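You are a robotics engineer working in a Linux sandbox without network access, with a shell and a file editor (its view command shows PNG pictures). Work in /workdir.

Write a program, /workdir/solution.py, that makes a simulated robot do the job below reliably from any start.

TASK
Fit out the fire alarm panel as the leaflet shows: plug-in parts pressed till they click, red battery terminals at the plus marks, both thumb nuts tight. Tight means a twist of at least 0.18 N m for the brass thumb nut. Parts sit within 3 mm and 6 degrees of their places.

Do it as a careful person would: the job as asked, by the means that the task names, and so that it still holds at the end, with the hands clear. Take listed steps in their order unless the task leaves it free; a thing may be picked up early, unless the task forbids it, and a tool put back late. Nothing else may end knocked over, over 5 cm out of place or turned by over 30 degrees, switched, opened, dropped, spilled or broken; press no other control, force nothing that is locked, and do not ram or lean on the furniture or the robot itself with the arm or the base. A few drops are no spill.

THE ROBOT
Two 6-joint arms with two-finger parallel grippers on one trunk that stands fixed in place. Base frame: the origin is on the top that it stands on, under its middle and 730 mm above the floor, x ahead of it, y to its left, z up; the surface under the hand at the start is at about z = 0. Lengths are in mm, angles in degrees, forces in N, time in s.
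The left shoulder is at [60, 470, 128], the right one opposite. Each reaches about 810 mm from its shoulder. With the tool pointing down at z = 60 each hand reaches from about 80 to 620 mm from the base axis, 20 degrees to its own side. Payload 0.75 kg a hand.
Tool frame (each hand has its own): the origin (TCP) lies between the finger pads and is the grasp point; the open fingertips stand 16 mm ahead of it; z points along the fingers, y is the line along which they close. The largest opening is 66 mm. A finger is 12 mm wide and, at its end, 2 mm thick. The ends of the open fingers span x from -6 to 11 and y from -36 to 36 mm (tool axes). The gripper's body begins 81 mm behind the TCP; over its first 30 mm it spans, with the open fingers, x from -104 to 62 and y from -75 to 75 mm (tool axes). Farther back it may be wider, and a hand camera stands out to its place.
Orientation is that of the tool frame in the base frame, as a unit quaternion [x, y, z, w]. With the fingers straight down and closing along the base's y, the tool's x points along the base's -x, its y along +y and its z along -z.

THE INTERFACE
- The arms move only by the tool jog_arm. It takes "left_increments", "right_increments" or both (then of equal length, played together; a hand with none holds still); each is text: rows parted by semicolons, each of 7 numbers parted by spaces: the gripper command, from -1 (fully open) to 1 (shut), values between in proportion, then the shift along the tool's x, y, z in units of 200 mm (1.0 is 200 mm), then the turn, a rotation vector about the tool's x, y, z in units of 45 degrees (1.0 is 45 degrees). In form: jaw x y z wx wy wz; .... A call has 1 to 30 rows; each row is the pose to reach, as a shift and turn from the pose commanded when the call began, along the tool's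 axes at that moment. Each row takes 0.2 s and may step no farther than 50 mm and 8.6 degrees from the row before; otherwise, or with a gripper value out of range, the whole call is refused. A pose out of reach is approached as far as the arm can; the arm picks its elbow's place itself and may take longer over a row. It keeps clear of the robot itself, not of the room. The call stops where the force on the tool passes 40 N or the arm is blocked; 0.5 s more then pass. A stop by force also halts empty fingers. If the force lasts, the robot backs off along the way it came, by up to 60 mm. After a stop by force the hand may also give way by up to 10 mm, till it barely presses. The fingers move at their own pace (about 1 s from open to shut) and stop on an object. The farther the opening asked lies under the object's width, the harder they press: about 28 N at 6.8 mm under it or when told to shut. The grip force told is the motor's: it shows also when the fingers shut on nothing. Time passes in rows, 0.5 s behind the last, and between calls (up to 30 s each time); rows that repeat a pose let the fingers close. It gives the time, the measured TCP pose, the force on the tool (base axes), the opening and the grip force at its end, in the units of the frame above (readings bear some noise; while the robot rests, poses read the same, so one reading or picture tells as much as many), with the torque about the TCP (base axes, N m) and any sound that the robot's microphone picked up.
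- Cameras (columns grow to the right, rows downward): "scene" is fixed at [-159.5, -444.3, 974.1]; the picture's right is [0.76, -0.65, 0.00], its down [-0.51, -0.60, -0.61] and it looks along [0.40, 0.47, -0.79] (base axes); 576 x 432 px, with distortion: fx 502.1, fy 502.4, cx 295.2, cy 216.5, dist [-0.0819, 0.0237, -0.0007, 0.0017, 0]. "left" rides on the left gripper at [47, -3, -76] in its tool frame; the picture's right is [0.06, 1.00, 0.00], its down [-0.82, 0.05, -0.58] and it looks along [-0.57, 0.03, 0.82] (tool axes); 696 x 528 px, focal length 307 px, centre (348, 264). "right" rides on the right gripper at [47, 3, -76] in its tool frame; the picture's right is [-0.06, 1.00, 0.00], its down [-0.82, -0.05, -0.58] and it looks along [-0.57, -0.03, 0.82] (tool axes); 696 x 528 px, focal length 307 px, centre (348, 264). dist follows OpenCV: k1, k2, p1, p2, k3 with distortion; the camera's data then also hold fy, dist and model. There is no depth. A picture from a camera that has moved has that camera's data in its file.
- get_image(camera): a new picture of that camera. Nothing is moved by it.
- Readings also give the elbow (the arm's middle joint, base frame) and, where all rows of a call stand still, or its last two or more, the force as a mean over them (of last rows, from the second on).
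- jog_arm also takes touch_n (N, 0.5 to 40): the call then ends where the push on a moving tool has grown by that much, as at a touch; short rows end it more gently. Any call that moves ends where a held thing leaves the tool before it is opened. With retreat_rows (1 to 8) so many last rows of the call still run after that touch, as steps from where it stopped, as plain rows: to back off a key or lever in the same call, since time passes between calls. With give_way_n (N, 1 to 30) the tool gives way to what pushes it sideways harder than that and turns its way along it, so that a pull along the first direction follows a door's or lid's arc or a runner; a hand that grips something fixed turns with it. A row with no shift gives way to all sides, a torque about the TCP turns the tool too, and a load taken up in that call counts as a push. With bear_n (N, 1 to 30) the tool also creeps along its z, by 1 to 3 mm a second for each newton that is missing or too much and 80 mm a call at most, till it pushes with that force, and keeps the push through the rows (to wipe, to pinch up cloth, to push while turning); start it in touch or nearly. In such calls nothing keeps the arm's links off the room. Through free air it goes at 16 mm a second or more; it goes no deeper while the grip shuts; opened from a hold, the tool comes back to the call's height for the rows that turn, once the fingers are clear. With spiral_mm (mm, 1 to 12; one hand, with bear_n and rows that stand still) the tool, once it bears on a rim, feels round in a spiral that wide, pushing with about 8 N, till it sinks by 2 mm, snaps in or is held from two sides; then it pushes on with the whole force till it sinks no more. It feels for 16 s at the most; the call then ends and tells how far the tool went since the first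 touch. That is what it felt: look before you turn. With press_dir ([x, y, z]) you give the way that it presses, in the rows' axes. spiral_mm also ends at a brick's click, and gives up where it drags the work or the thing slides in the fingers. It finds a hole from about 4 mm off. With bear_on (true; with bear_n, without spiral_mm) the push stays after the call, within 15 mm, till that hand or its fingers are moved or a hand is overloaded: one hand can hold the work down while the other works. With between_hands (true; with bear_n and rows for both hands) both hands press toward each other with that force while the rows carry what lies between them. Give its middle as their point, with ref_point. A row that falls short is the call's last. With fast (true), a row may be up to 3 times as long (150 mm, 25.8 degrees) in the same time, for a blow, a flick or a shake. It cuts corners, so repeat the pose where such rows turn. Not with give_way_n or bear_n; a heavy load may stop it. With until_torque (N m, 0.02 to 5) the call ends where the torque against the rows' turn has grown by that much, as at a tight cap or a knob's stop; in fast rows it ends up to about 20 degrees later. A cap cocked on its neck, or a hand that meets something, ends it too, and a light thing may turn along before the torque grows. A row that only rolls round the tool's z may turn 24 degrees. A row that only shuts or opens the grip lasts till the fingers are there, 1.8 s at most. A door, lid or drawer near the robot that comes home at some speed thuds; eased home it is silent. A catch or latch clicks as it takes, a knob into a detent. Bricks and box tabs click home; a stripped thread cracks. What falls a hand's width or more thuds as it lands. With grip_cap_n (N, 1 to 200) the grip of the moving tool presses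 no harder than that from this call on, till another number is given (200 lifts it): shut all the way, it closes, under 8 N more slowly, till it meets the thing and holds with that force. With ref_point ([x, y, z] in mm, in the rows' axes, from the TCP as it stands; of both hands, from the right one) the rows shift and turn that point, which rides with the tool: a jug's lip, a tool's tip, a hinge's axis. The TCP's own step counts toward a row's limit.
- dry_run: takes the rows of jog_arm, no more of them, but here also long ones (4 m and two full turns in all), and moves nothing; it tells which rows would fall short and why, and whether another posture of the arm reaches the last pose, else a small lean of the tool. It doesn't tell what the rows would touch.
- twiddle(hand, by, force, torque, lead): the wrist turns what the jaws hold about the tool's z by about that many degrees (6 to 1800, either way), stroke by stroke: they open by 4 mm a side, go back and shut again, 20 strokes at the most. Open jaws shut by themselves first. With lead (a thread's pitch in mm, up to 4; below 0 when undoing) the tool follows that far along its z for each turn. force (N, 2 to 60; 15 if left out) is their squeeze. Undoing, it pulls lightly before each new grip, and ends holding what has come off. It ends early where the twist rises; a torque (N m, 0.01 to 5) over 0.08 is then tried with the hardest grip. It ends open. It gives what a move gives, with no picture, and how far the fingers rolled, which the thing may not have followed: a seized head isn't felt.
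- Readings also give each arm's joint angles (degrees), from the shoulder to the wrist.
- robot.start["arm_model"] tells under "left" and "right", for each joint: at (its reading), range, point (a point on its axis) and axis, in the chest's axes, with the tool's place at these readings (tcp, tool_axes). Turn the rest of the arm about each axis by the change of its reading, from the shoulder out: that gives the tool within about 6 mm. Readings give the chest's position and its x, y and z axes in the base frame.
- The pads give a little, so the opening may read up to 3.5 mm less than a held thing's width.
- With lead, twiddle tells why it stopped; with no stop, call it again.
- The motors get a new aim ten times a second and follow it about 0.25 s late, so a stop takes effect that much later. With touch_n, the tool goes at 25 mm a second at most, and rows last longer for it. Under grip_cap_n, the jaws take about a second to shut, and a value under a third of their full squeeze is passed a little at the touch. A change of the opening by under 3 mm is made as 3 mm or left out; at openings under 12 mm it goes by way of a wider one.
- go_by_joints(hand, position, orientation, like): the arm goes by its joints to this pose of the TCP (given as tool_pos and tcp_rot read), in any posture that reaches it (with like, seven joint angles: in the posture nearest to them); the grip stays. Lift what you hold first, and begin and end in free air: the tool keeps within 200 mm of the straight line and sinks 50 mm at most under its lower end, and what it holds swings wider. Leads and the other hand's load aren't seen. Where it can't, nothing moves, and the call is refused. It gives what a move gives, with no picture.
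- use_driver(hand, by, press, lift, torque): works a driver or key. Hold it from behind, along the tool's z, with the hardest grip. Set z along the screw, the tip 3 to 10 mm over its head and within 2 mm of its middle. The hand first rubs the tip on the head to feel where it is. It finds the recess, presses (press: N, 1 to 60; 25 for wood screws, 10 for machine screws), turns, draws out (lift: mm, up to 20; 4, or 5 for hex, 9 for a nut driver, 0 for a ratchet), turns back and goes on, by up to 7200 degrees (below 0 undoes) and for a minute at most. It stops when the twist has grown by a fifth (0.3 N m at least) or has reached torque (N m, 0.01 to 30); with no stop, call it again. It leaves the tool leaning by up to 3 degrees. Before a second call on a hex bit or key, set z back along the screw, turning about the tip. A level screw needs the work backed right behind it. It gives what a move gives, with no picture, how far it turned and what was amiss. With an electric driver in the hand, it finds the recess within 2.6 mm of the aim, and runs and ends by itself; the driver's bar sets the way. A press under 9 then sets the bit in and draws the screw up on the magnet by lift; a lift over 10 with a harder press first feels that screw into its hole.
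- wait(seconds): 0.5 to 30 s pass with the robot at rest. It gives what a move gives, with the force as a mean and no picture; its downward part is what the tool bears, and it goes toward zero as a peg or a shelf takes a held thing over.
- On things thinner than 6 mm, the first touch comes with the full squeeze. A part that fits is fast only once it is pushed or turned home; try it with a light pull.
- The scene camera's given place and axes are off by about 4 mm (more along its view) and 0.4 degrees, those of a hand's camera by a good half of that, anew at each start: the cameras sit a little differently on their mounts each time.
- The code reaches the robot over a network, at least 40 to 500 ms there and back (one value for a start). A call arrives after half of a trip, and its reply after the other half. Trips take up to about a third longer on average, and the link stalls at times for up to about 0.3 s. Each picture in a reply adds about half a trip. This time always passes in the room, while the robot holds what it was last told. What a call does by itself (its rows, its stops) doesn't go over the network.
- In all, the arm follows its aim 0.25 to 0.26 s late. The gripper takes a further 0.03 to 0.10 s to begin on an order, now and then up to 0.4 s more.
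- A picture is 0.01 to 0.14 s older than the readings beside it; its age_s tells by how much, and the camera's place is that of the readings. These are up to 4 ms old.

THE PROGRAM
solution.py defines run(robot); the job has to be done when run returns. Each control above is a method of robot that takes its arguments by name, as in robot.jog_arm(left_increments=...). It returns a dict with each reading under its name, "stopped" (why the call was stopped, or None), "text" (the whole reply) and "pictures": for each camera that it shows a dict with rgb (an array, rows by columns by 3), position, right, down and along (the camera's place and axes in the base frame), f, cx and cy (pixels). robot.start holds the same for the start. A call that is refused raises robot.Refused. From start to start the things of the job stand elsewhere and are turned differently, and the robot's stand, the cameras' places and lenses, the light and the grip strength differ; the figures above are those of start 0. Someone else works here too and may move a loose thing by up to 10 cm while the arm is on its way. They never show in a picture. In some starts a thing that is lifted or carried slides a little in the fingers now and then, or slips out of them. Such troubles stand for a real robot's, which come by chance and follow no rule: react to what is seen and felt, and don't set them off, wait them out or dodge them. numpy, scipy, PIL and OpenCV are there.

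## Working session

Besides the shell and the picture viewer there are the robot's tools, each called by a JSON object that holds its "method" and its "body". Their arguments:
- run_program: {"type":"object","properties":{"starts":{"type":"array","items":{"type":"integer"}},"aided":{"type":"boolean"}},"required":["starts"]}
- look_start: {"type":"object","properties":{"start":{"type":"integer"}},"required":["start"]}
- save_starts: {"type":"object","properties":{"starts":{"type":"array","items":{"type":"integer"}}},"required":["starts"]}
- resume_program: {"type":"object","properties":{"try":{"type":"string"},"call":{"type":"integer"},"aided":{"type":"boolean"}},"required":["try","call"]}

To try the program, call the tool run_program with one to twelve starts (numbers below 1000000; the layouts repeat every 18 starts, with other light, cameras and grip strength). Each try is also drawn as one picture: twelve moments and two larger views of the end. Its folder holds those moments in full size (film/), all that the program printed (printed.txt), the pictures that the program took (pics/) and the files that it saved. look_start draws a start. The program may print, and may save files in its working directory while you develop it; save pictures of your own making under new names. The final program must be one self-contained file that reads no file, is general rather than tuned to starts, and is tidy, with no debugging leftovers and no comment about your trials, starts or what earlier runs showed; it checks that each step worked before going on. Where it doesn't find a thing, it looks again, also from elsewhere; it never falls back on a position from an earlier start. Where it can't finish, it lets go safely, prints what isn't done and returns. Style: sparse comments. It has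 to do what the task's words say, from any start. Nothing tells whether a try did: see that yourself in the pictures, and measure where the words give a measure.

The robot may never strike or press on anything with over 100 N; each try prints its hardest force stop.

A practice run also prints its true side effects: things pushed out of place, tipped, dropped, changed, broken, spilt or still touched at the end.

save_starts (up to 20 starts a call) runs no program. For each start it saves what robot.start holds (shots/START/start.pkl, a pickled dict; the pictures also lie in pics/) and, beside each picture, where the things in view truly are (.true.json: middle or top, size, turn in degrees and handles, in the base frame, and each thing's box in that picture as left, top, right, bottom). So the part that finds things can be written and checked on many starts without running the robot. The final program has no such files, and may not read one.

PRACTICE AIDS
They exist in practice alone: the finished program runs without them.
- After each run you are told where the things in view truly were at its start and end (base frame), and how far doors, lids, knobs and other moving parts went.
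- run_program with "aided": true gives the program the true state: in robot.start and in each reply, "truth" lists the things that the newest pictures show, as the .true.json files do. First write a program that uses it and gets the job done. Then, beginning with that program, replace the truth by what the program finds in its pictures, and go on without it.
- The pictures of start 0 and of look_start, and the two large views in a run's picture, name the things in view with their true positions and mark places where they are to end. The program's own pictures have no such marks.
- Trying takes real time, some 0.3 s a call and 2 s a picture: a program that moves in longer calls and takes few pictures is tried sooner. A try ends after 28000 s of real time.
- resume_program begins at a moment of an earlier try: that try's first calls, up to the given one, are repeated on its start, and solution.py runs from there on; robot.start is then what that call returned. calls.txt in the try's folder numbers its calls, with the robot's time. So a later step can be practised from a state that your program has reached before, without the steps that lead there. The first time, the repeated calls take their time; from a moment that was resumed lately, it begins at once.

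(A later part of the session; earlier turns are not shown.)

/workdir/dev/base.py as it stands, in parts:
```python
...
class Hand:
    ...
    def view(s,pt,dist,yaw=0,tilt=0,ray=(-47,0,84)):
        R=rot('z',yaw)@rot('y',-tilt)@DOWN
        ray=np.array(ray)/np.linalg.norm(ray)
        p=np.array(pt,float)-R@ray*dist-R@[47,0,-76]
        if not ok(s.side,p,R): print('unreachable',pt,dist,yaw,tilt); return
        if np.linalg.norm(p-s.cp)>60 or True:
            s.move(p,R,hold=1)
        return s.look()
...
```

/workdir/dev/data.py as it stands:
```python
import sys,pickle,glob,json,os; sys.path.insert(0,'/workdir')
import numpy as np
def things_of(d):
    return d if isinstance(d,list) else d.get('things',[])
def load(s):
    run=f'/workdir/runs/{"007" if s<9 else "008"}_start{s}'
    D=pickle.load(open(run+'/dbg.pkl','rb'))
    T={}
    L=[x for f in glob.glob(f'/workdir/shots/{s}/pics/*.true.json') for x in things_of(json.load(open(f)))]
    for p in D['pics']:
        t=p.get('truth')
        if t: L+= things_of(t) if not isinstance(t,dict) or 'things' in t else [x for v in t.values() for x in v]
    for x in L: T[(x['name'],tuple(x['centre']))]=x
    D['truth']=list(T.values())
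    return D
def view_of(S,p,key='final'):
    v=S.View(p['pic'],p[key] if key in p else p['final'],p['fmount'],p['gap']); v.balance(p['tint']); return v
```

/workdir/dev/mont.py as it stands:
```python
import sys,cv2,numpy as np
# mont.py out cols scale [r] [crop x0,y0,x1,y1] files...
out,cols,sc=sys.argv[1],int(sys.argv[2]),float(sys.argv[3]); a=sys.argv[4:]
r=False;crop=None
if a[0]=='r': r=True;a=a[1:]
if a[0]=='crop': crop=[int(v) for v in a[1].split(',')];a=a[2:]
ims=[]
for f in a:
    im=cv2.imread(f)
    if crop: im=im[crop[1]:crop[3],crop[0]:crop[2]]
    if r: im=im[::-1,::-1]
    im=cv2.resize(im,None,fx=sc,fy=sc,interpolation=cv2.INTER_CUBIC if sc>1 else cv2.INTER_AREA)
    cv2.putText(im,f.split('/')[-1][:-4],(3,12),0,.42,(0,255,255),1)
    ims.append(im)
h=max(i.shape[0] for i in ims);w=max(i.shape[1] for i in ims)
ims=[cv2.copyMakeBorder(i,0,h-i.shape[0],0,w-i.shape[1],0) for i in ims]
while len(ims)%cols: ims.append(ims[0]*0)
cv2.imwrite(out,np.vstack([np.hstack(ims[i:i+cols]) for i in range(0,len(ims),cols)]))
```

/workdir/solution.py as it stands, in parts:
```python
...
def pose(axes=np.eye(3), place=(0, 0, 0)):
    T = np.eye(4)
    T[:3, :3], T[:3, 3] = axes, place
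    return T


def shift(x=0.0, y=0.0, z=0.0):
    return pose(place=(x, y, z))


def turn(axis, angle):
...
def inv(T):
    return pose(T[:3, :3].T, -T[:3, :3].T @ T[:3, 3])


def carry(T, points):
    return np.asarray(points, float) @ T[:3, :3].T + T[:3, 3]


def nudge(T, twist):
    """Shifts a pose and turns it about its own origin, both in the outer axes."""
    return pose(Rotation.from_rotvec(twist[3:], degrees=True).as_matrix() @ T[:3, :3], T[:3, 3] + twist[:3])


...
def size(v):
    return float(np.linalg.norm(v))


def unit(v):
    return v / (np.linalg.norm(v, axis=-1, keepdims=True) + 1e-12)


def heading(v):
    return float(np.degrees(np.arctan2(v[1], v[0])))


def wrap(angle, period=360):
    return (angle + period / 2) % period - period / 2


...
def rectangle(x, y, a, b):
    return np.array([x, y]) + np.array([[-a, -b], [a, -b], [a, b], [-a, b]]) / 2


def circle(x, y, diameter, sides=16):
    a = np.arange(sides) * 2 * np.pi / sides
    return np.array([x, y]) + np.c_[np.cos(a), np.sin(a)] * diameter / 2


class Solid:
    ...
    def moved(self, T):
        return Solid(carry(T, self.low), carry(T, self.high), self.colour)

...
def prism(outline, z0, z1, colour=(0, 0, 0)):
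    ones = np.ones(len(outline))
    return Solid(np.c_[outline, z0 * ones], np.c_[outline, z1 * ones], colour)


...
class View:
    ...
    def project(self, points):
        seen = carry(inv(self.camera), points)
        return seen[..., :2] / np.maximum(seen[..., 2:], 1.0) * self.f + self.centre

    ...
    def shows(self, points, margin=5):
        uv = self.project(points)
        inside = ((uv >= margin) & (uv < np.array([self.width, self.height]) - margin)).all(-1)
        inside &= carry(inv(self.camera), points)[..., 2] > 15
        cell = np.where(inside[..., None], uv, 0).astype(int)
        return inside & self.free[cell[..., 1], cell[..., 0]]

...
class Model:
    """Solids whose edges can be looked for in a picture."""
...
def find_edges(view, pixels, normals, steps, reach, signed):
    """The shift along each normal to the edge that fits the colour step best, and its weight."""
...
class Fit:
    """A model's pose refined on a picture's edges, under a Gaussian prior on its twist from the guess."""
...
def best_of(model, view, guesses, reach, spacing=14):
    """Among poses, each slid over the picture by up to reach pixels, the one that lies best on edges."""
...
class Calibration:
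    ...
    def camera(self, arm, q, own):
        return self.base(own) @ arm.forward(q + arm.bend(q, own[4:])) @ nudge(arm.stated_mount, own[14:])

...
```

View /tmp/m.png

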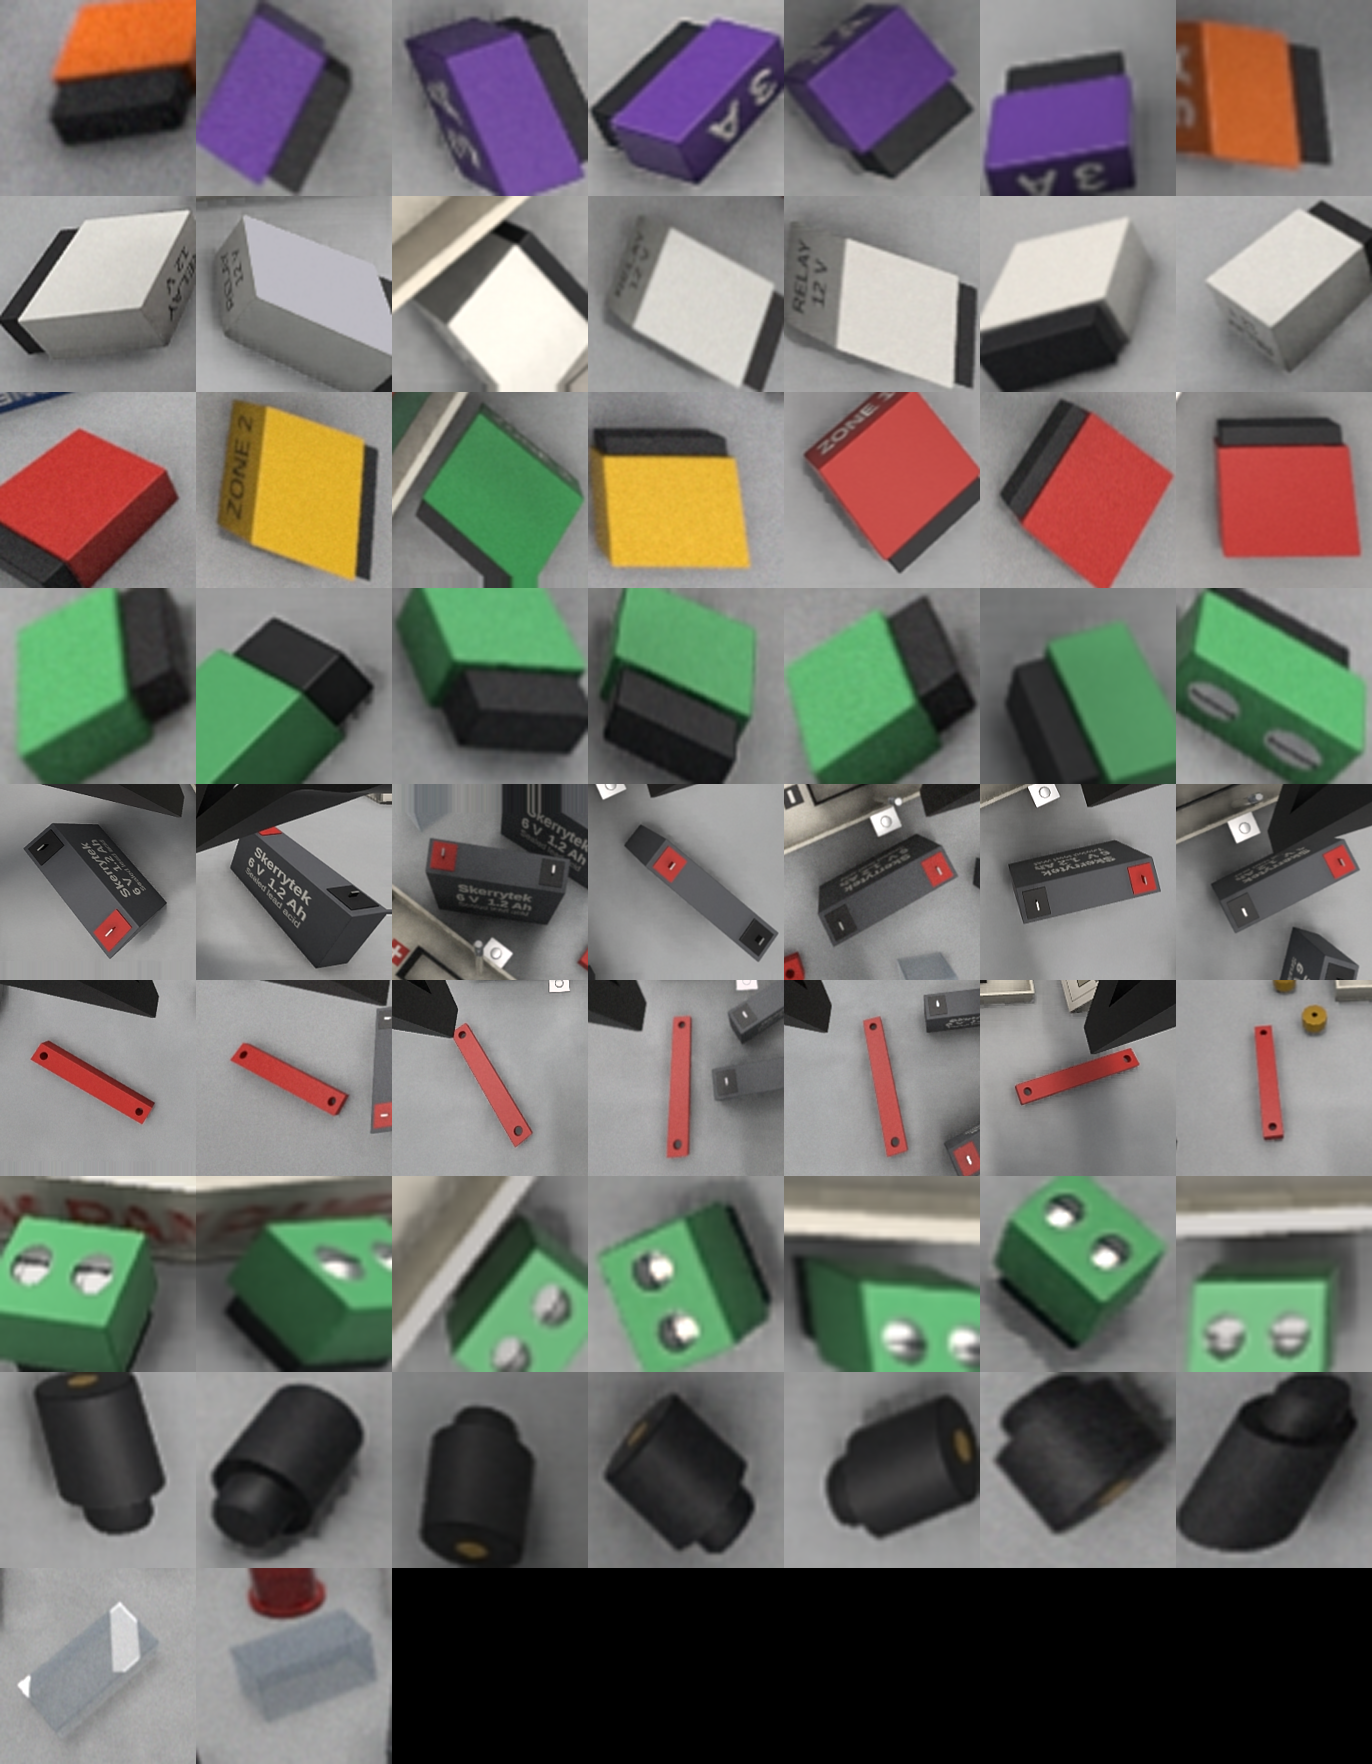

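```bash
cd /workdir; cat > dev/bundle.py <<'E'
# generic dims fit: items=[(maker(theta)->solids, pose0, free_twist_mask, [views])]
import numpy as np, solution as S
def marks(model,view,T,spacing):
    pts,n,st,sides=model.marks(view,T,spacing)
    a=model.edges[:,0]; d=model.edges[:,1]-a
    t=((pts[:,None]-a)*d).sum(2)/((d*d).sum(1)+1e-9)
    dist=np.linalg.norm(a+d*np.clip(t,0,1)[...,None]-pts[:,None],axis=2)
    e=dist.argmin(1)
    return e,t[np.arange(len(e)),e],n,st,sides
def pts_of(model,e,t): return model.edges[e,0]+(model.edges[e,1]-model.edges[e,0])*t[:,None]
def solve(items,theta,prior,reaches=(4,3,2,2),spacing=4,filt=None,verbose=True):
    names=list(theta); th=np.array([theta[k] for k in names],float); th0=th.copy(); P=np.diag(1/np.array([prior.get(k,1.5) for k in names])**2)
    poses=[it[1] for it in items]
    for reach in reaches:
        H=P.copy(); g=P@(th0-th); back=[]; cache={}; tot=0;good=0
        for k,(maker,_,free,views) in enumerate(items):
            if maker not in cache:
                m0=S.Model(maker(dict(zip(names,th)))); ds=[]
                for j in range(len(th)):
                    t2=th.copy(); t2[j]+=0.01; d=(S.Model(maker(dict(zip(names,t2)))).edges-m0.edges)/0.01
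                    if np.abs(d).max()>1e-6: ds.append((j,d))
                cache[maker]=m0,ds
            m0,ds=cache[maker]; Js=[];Jp=[];r=[];w=[]
            for v in views:
                e,t,n,st,sides=marks(m0,v,poses[k],spacing)
                if len(e)<6: continue
                X=S.carry(poses[k],pts_of(m0,e,t)); uv=v.project(X)
                mv,wt=S.find_edges(v,uv,n,st,reach,np.ones(len(e),bool))
                if filt: wt=wt*filt(X,st,sides)
                seen=S.carry(S.inv(v.camera),X)
                pull=(np.c_[n,-(n*seen[:,:2]).sum(1)/seen[:,2]]*v.f/seen[:,2:])@v.camera[:3,:3].T
                A=np.zeros((len(e),len(th)))
                for j,d in ds: A[:,j]=(((d[e,0]*(1-t[:,None])+d[e,1]*t[:,None])@poses[k][:3,:3].T)*pull).sum(1)
                Js.append(A); Jp.append(np.c_[pull,np.radians(np.cross(X-poses[k][:3,3],pull))][:,free]); r.append(mv); w.append(wt/(1+(mv/(0.5*reach))**2)**2); tot+=len(e); good+=((np.abs(mv)<1)&(wt>0)).sum()
            if not r: back.append(None); continue
            A,B,r,w=np.vstack(Js),np.vstack(Jp),np.concatenate(r),np.concatenate(w)
            Hp=np.linalg.inv(B.T@(B*w[:,None])+1e-3*np.eye(B.shape[1])); C=A.T@(B*w[:,None]); gp=B.T@(w*r)
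            H+=A.T@(A*w[:,None])-C@Hp@C.T; g+=A.T@(w*r)-C@Hp@gp; back.append((Hp,C,gp))
        d=np.linalg.solve(H,g); th=th+d
        for k,b in enumerate(back):
            if b is not None:
                tw=np.zeros(6); tw[items[k][2]]=b[0]@(b[2]-b[1].T@d); poses[k]=S.nudge(poses[k],tw)
        if verbose: print(reach,'%.2f'%(good/max(tot,1)),' '.join('%s %.2f'%(a,b) for a,b in zip(names,th)))
    return dict(zip(names,th)),poses
def draw(view,model,T,scale=4,pad=15,spacing=1.5):
    import cv2
    pts,n,st,_=model.marks(view,T,spacing); uv=view.project(S.carry(T,pts)); c=view.project(S.carry(T,model.corners))
    x0,y0=np.maximum(c.min(0)-pad,0).astype(int); x1,y1=(c.max(0)+pad).astype(int)
    im=np.clip(view.image[y0:y1,x0:x1,::-1]*1.2,0,255).astype(np.uint8); im=cv2.resize(im,None,fx=scale,fy=scale,interpolation=cv2.INTER_CUBIC)
    for p in (uv-[x0,y0]+0.5)*scale-0.5: cv2.circle(im,tuple(np.round(p).astype(int)),0,(255,0,255),-1)
    return im[::-1,::-1]
def sheet(ims,cols,size=220,name='/tmp/m.png'):
    import cv2
    o=[]
    for im in ims:
        s=size/max(im.shape[:2]); im=cv2.resize(np.ascontiguousarray(im),None,fx=s,fy=s,interpolation=cv2.INTER_AREA if s<1 else cv2.INTER_CUBIC)[:size,:size]
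        o.append(cv2.copyMakeBorder(im,0,size-im.shape[0],0,size-im.shape[1],0))
    while len(o)%cols: o.append(o[0]*0)
    cv2.imwrite(name,np.vstack([np.hstack(o[i:i+cols]) for i in range(0,len(o),cols)]))
E
cat > dev/fitparts.py <<'E'
import sys; sys.path.insert(0,'/workdir/dev')
from data import *
import solution as S, bundle as B
from solution import *
COL={'red':(190,45,40),'green':(45,140,65),'yellow':(215,165,30),'blue':(35,80,180),'brown':(125,80,60),'orange':(215,100,35),'purple':(105,55,165),'white':(195,195,190),'plug':(70,160,90)}
theta=dict(z=0)
DIM=dict(module=(46,18,40),relay=(28,21,36),fuse=(23,12,21),plug=(21,15,21))
for k,(a,b,h) in DIM.items(): theta.update({k+'A':a,k+'B':b,k+'H':h,k+'a':a-3,k+'b':b-3,k+'f':6})
makers={}
def maker(k,c):
    def f(t):
        s=[prism(rectangle(0,0,t[k+'A'],t[k+'B']),t[k+'f'],t[k+'H'],COL[c]),prism(rectangle(0,0,t[k+'a'],t[k+'b']),0,t[k+'f'],(40,40,40))]
        T=shift(z=t['z']+t[k+'B']/2)@turn('x',90)@shift(z=-t[k+'H']/2)
        return [x.moved(T) for x in s]
    return makers.setdefault((k,c),f)
items=[];meta=[]
for s in range(int(sys.argv[1]),int(sys.argv[2])):
    D=load(s); V=[view_of(S,p,'seen') for p in D['pics'][1:]]; V=[v for v,p in zip(V,D['pics'][1:]) if 'seen' in p]
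    base=D['pics'][0]['fbase']; errs=[]
    for x in D['truth']:
        k=x['name'].split()[-1]
        if k not in DIM or x['tilt']<45: continue
        mk=maker(k,'plug' if k=='plug' else x['name'].split()[0]); m=Model(mk(theta)); P=carry(base,x['centre']); P[2]=0
        vs=[v for v in V if v.shows(P+np.array([[25,0,0],[-25,0,0],[0,25,0],[0,-25,0]])).all() and size(v.camera[:3,3]-P)<400 and unit(v.camera[:3,3]-P)[2]>0.5]
        if len(vs)<2: continue
        vs.sort(key=lambda v:size(v.camera[:3,3]-P)); fits=[]
        for a in (0,90,180,270):
            g=shift(*P)@turn('z',x['yaw']+a); g=best_of(m,vs[0],[g],16,3); f=Fit(m,vs[0],g,[3,3,.01,.01,.01,4],(4,3,2,2),3); fits.append((f.share,a,f))
        sh,a,f=max(fits,key=lambda t:t[0])
        if sh>0.75: items.append((mk,f.pose,[0,1,5],vs)); meta.append((s,k,a,P,x['yaw'])); errs.append(np.r_[P[:2],(f.pose[:3,3]-P)[:2],wrap(heading(f.pose[:3,0])-x['yaw'],90)])
    print(s,len(errs),np.mean(errs,0)[2:],np.std(errs,0)[2:],D['cal'][:4])
th,poses=B.solve(items,theta,{},(3,2,2,1.5,1.5))
print(set((m[1],m[2]) for m in meta))
B.sheet([B.draw(it[3][0],Model(it[0](th)),T) for it,T in list(zip(items,poses))[:24]],6)
E
python3 dev/fitparts.py 0 9;  python3 dev/fitparts.py 9 18
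```

```text
0 4 [ 2.82 -2.65 -1.06] [0.62 0.29 1.31] [392.08  47.65   2.85   0.  ]
1 4 [ 3.29 -6.34  0.39] [0.53 0.99 1.16] [392.55  -7.4    2.5   -0.4 ]
2 6 [ 0.3  -1.9   0.04] [0.5  0.62 0.98] [389.7   -1.95   2.45  -0.07]
3 4 [-3.06  1.7   0.11] [0.89 1.04 0.33] [385.4    1.28   1.28  -0.3 ]
4 5 [-3.3  -1.4  -0.35] [0.77 1.01 0.88] [385.83  -0.95   1.8   -0.13]
5 4 [6.48 1.69 0.06] [0.63 0.51 0.31] [394.96   1.7    1.78  -0.26]
6 5 [ 3.04 -4.58 -0.38] [2.8  1.53 0.49] [340.49 143.22   1.    -1.1 ]
7 6 [-6.02 -0.08  0.06] [1.24 0.61 0.62] [383.63   1.3    2.89   0.34]
8 1 [ 4.64 -3.47  0.12] [0. 0. 0.] [394.69  -3.55   2.37  -0.38]
3 0.74 z -0.60 moduleA 45.65 moduleB 17.32 moduleH 39.45 modulea 42.61 moduleb 15.22 modulef 6.31 relayA 27.79 relayB 20.89 relayH 35.66 relaya 24.77 relayb 18.11 relayf 6.12 fuseA 22.66 fuseB 11.35 fuseH 20.55 fusea 19.55 fuseb 9.64 fusef 6.33 plugA 20.76 plugB 14.47 plugH 20.56 pluga 17.66 plugb 11.89 plugf 6.22
2 0.94 z -0.69 moduleA 45.62 moduleB 17.19 moduleH 39.51 modulea 42.49 moduleb 15.18 modulef 6.37 relayA 27.80 relayB 20.61 relayH 35.60 relaya 24.61 relayb 17.85 relayf 6.13 fuseA 22.62 fuseB 11.33 fuseH 20.48 fusea 19.52 fuseb 9.70 fusef 6.34 plugA 20.74 plugB 14.33 plugH 20.53 pluga 17.57 plugb 11.71 plugf 6.28
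2 0.95 z -0.73 moduleA 45.61 moduleB 17.14 moduleH 39.55 modulea 42.43 moduleb 15.12 modulef 6.39 relayA 27.82 relayB 20.49 relayH 35.60 relaya 24.48 relayb 17.65 relayf 6.15 fuseA 22.61 fuseB 11.35 fuseH 20.46 fusea 19.51 fuseb 9.76 fusef 6.32 plugA 20.74 plugB 14.30 plugH 20.54 pluga 17.56 plugb 11.58 plugf 6.29
1.5 0.95 z -0.75 moduleA 45.62 moduleB 17.11 moduleH 39.57 modulea 42.41 moduleb 15.06 modulef 6.39 relayA 27.82 relayB 20.46 relayH 35.61 relaya 24.42 relayb 17.54 relayf 6.16 fuseA 22.60 fuseB 11.35 fuseH 20.45 fusea 19.50 fuseb 9.77 fusef 6.31 plugA 20.73 plugB 14.30 plugH 20.54 pluga 17.54 plugb 11.50 plugf 6.28
1.5 0.95 z -0.76 moduleA 45.63 moduleB 17.09 moduleH 39.58 modulea 42.40 moduleb 15.01 modulef 6.40 relayA 27.82 relayB 20.45 relayH 35.61 relaya 24.40 relayb 17.50 relayf 6.17 fuseA 22.59 fuseB 11.36 fuseH 20.45 fusea 19.49 fuseb 9.77 fusef 6.31 plugA 20.73 plugB 14.30 plugH 20.54 pluga 17.54 plugb 11.47 plugf 6.27
{('relay', 270), ('fuse', 270), ('module', 270), ('plug', 0)}
9 4 [ 0.42 -1.04 -0.02] [1.52 1.56 0.47] [388.82  -2.61   1.17  -0.79]
10 5 [ 0.8   0.55 -0.16] [0.64 0.69 0.53] [390.16   1.36   2.68   0.11]
11 4 [ 3.24 -0.16  0.39] [0.68 0.91 0.61] [390.92  -0.96   2.06  -0.43]
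12 3 [ 4.84 -3.58  1.07] [0.66 0.32 1.18] [393.41  -3.84   0.7   -0.38]
13 3 [-1.52 -1.49  0.08] [0.31 0.82 0.55] [387.54  98.04   2.68  -0.25]
14 4 [-0.56 -0.38 -0.02] [0.88 0.53 0.3 ] [389.3    0.57   1.94   0.14]
15 5 [-3.18  2.41  0.39] [1.85 0.93 0.63] [387.52   4.09   2.22   0.62]
16 3 [ 1.21  2.57 -0.05] [0.65 0.87 0.34] [340.12   3.11   2.    -0.18]
17 6 [-4.67  2.18  0.07] [1.23 0.74 0.49] [334.6    3.12   1.76   0.34]
3 0.78 z -0.65 moduleA 45.67 moduleB 17.43 moduleH 39.53 modulea 42.72 moduleb 14.79 modulef 6.18 relayA 27.84 relayB 20.74 relayH 35.59 relaya 24.70 relayb 17.99 relayf 6.06 fuseA 22.68 fuseB 11.23 fuseH 20.56 fusea 19.65 fuseb 9.26 fusef 6.28 plugA 20.72 plugB 14.47 plugH 20.58 pluga 17.67 plugb 11.87 plugf 6.21
2 0.95 z -0.80 moduleA 45.67 moduleB 17.33 moduleH 39.46 modulea 42.66 moduleb 14.80 modulef 6.19 relayA 27.83 relayB 20.51 relayH 35.56 relaya 24.68 relayb 17.83 relayf 6.04 fuseA 22.68 fuseB 11.22 fuseH 20.56 fusea 19.61 fuseb 9.22 fusef 6.30 plugA 20.72 plugB 14.36 plugH 20.53 pluga 17.55 plugb 11.72 plugf 6.24
2 0.95 z -0.85 moduleA 45.68 moduleB 17.31 moduleH 39.46 modulea 42.65 moduleb 14.79 modulef 6.21 relayA 27.85 relayB 20.45 relayH 35.54 relaya 24.69 relayb 17.76 relayf 6.03 fuseA 22.67 fuseB 11.23 fuseH 20.55 fusea 19.60 fuseb 9.21 fusef 6.30 plugA 20.72 plugB 14.34 plugH 20.54 pluga 17.54 plugb 11.60 plugf 6.25
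1.5 0.95 z -0.87 moduleA 45.69 moduleB 17.29 moduleH 39.46 modulea 42.62 moduleb 14.78 modulef 6.21 relayA 27.85 relayB 20.43 relayH 35.52 relaya 24.70 relayb 17.74 relayf 6.00 fuseA 22.66 fuseB 11.24 fuseH 20.56 fusea 19.59 fuseb 9.21 fusef 6.30 plugA 20.72 plugB 14.34 plugH 20.54 pluga 17.52 plugb 11.53 plugf 6.25
1.5 0.95 z -0.88 moduleA 45.69 moduleB 17.29 moduleH 39.47 modulea 42.61 moduleb 14.77 modulef 6.21 relayA 27.85 relayB 20.43 relayH 35.51 relaya 24.70 relayb 17.73 relayf 5.99 fuseA 22.67 fuseB 11.24 fuseH 20.56 fusea 19.59 fuseb 9.21 fusef 6.30 plugA 20.72 plugB 14.34 plugH 20.55 pluga 17.52 plugb 11.49 plugf 6.26
{('relay', 270), ('fuse', 270), ('module', 270), ('plug', 0)}
```

View /tmp/m.png

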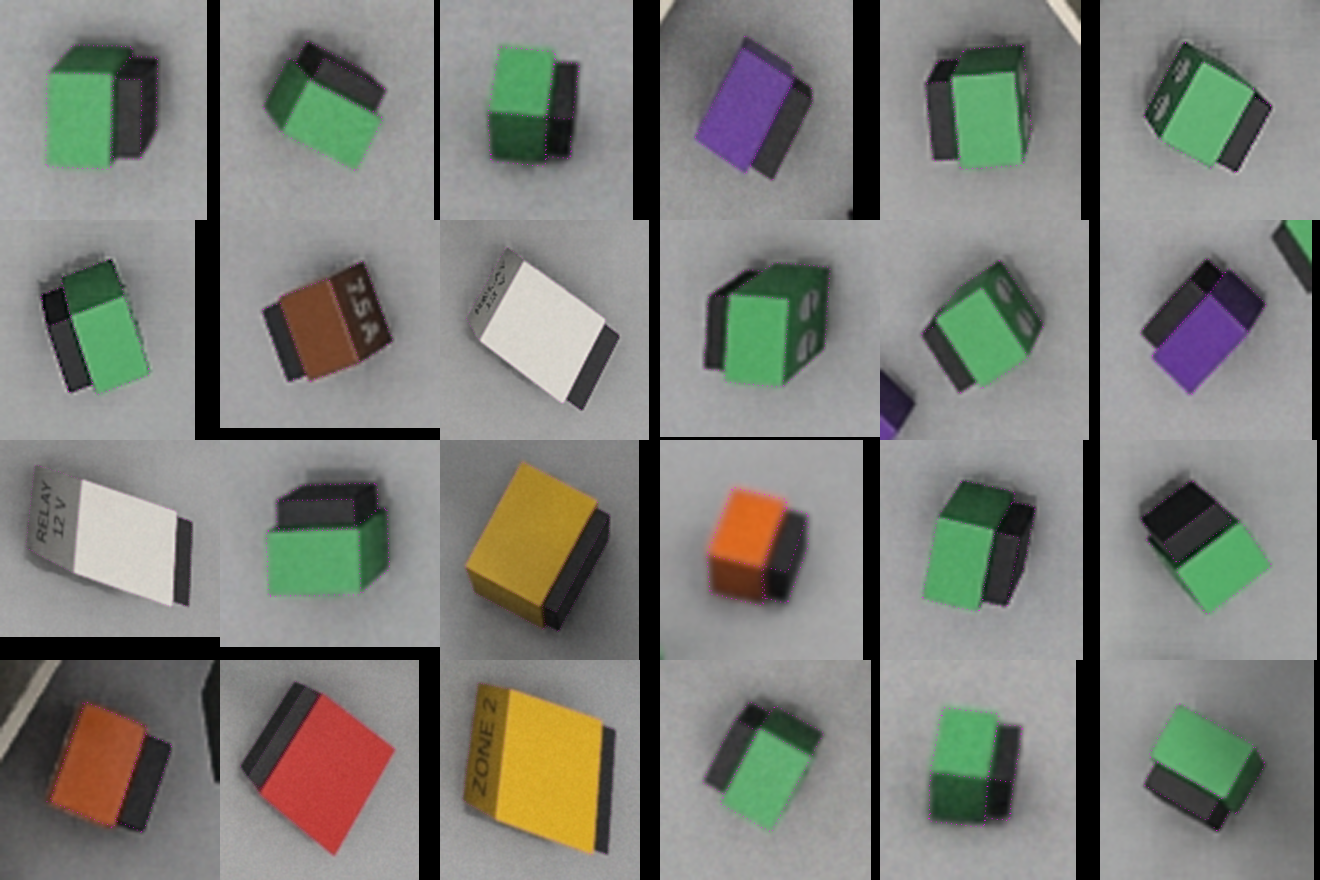

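```bash
cd /workdir; ls runs/004_start0/p | tr '\n' ' '; python3 dev/mont.py /tmp/m.png 4 0.5 r runs/004_start0/p/{08,09,10,11,12,13,14,15,16,25,26,27,28,29,30}*.png; sed -n 1,200p dev/fitpanel.py | head -50
```

```text
00.png 01.png 02.png 03.png 04.png 05.png 06.png 07.png 08.png 09.png 10.png 11.png 12.png 13.png 14.png 15.png 16.png 17.png 18.png 19.png 20.png 21.png 22.png 23.png 24.png 25.png 26.png 27.png 28.png 29.png 30.png from edge0 import *
from scipy.optimize import least_squares
P0=dict(ta=200,tb=330,th=20,tw=3,fz=3,pz=8,px0=-90,px1=90,py0=-34,py1=155,
 zx=55,zy=13,zp=40,za=44,zb=16,zh=14,zw=2.5, gx=-2.5,gy=13,ga=13,gb=19,gh=14,gw=2,
 rx=-57.5,ry=-12,rp=40.5,ra=25,rb=19,rh=14,rw=2.5,fx=-57.5,fy=74,fp=28.5,fa=21,fb=11,fh=17,fw=2,
 lx=-58,ly=102.5,la=32.5,lb=79,lh=11,ux=11.5,uy=-20.5,u0=7.5,u1=11,uh=14,
 bx=0,by=-125,bp=45,ba=99,bb=26,bh=12,bw=3,mx=67,ms=18,s0=-49,s1=-156,sr=3,sh=70)
def panel(P):
    globals().update(P)
    W=(175,170,155);K=(28,28,28)
    S=[prism(crect(0,0,ta-2*tw,tb-2*tw),0,fz,(150,145,130))]+frame(0,0,ta-2*tw,tb-2*tw,tw,0,th,W)+[prism(rect(px0,px1,py0,py1),fz,pz,(45,90,55))]
    for i,c in enumerate([(30,70,150),(40,130,60),(180,140,30),(140,40,35)]):
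        S+=frame(zx,zy+zp*i,za,zb,zw,pz,zh,c)+frame(gx,gy+zp*i,ga,gb,gw,pz,gh,K)
    for i in range(2):
        S+=frame(rx,ry+rp*i,ra,rb,rw,pz,rh,K)+frame(bx,by+bp*i,ba,bb,bw,fz,bh,K)
        S+=[prism(crect(mx,by+bp*i,ms,ms),fz,fz+.1,(150,40,35)),prism(crect(-mx,by+bp*i,ms,ms),fz,fz+.1,(40,40,40))]
    S+=[prism(crect(lx,ly,la,lb),pz,lh,(52,48,50))]
    for i,c in enumerate([(120,75,55),(200,100,40),(100,60,150)]): S+=frame(fx,fy+fp*i,fa,fb,fw,lh,fh,c)
    S+=ring(ux,uy,u0,u1,pz,uh,(180,180,175))
    return S
if __name__=='__main__':
    L=pics('004_start0'); mask=fingermask(); idx=[0,1,2,3,4,5,6,7,21,22,23,24]
    P=dict(P0); M=Model(panel(P)); cams={}
    imgs={i:L[i]['pic']['rgb'].astype(np.float32) for i in idx}
    for i in idx:
        R,t=camRT(L[i]['pic']); t=t-[389,55,0]
        R,t=coarse(M,imgs[i],R,t,mask); R,t,q,n=fitpose(M,imgs[i],R,t,mask); cams[i]=(R,t); print(i,q,n)
    keys=[k for k in P if k not in('tb','s0','s1','sr','sh','fz')]
    for it,r in enumerate((3,3,2,2,1.5,1.5)):
        M=Model(panel(P)); dM=[Model(panel({**P,k:P[k]+.01})) for k in keys]
        Js=[];rs=[];ws=[]
        for ci,i in enumerate(idx):
            R,t=cams[i]; e,u,X,n,c=M.samples(R,t,mask,px=4); uv=proj(R,t,X); off,w=search(imgs[i],uv,n,c,r)
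            Y=(X-t)@R; g=np.c_[n*F/Y[:,2:],-(n*Y[:,:2]).sum(1)*F/Y[:,2]**2]
            J=np.zeros((len(e),6*len(idx)+len(keys))); J[:,6*ci:6*ci+6]=-np.c_[np.cross(Y,g),g]
            for j,m in enumerate(dM): J[:,6*len(idx)+j]=(((m.A[e]+(m.B-m.A)[e]*u[:,None]-X)/.01)@R*g).sum(1)
            Js.append(J);rs.append(off);ws.append(w)
        J=np.vstack(Js);res=np.concatenate(rs);w=np.concatenate(ws); d=np.zeros(J.shape[1])
        for k in range(6):
            ww=w/(1+((res-J@d)/(r/3))**2)**2; H=J.T@(J*ww[:,None])+np.eye(len(d))*.3; d=np.linalg.solve(H,J.T@(ww*res))
        for ci,i in enumerate(idx):
            R,t=cams[i]; x=d[6*ci:6*ci+6]; cams[i]=(R@Rot.from_rotvec(x[:3]).as_matrix(),t+R@x[3:])
        for j,k in enumerate(keys): P[k]+=d[6*len(idx)+j]
        print(it,np.median(abs(res-J@d)[w>0]),np.mean(w>0))
    print({k:round(float(v),2) for k,v in P.items()})
    pickle.dump((P,cams),open('/tmp/panel.pkl','wb'))
    M=Model(panel(P))
    cv2.imwrite('/tmp/a.png',np.vstack([draw(M,L[i]['pic']['rgb'],*cams[i],mask)[:640] for i in (4,23)]))
```

View /tmp/m.png

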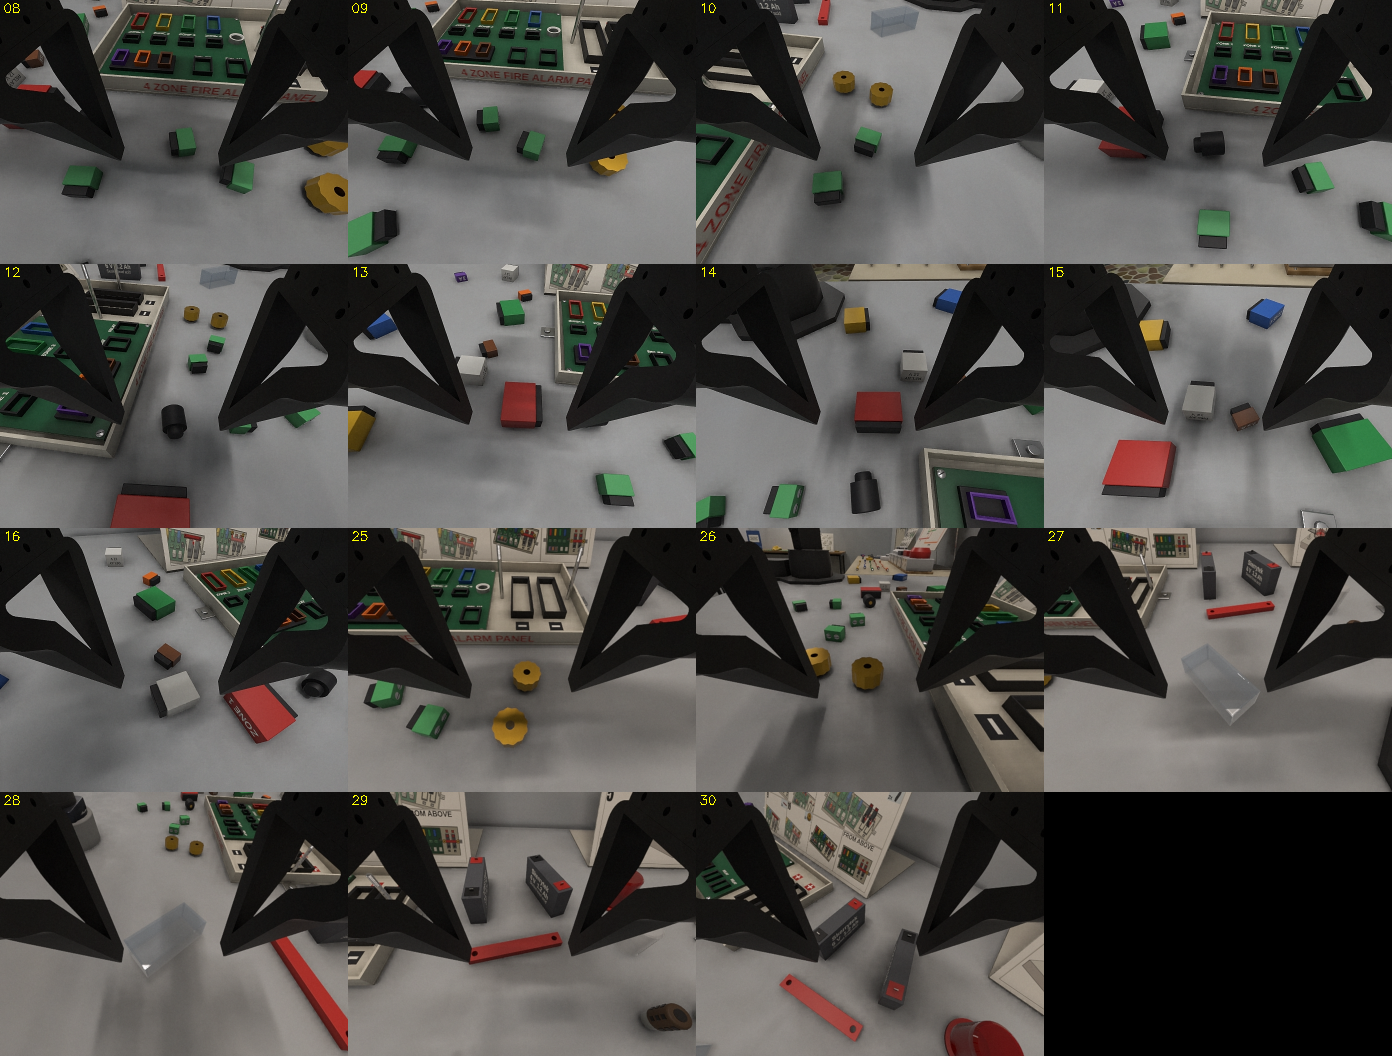

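```bash
cd /workdir; python3 - <<'E'
import cv2,numpy as np
def c(n,x,y,w,h,s):
    im=cv2.imread(f'runs/004_start0/p/{n}.png')[::-1,::-1][y:y+h,x:x+w]
    return cv2.resize(np.clip(im*1.35,0,255).astype(np.uint8),None,fx=s,fy=s,interpolation=cv2.INTER_CUBIC)
a=np.hstack([c('26',290,240,110,110,4),c('25',300,245,110,110,4),c('25',270,345,110,110,4)])
b=np.hstack([c('25',240,20,147,147,3)[:440,:440],c('25',390,20,147,147,3)[:440,:440],c('27',250,200,220,220,2)])
cv2.imwrite('/tmp/m.png',np.vstack([a,b]))
E
```

```text
(no output)
```

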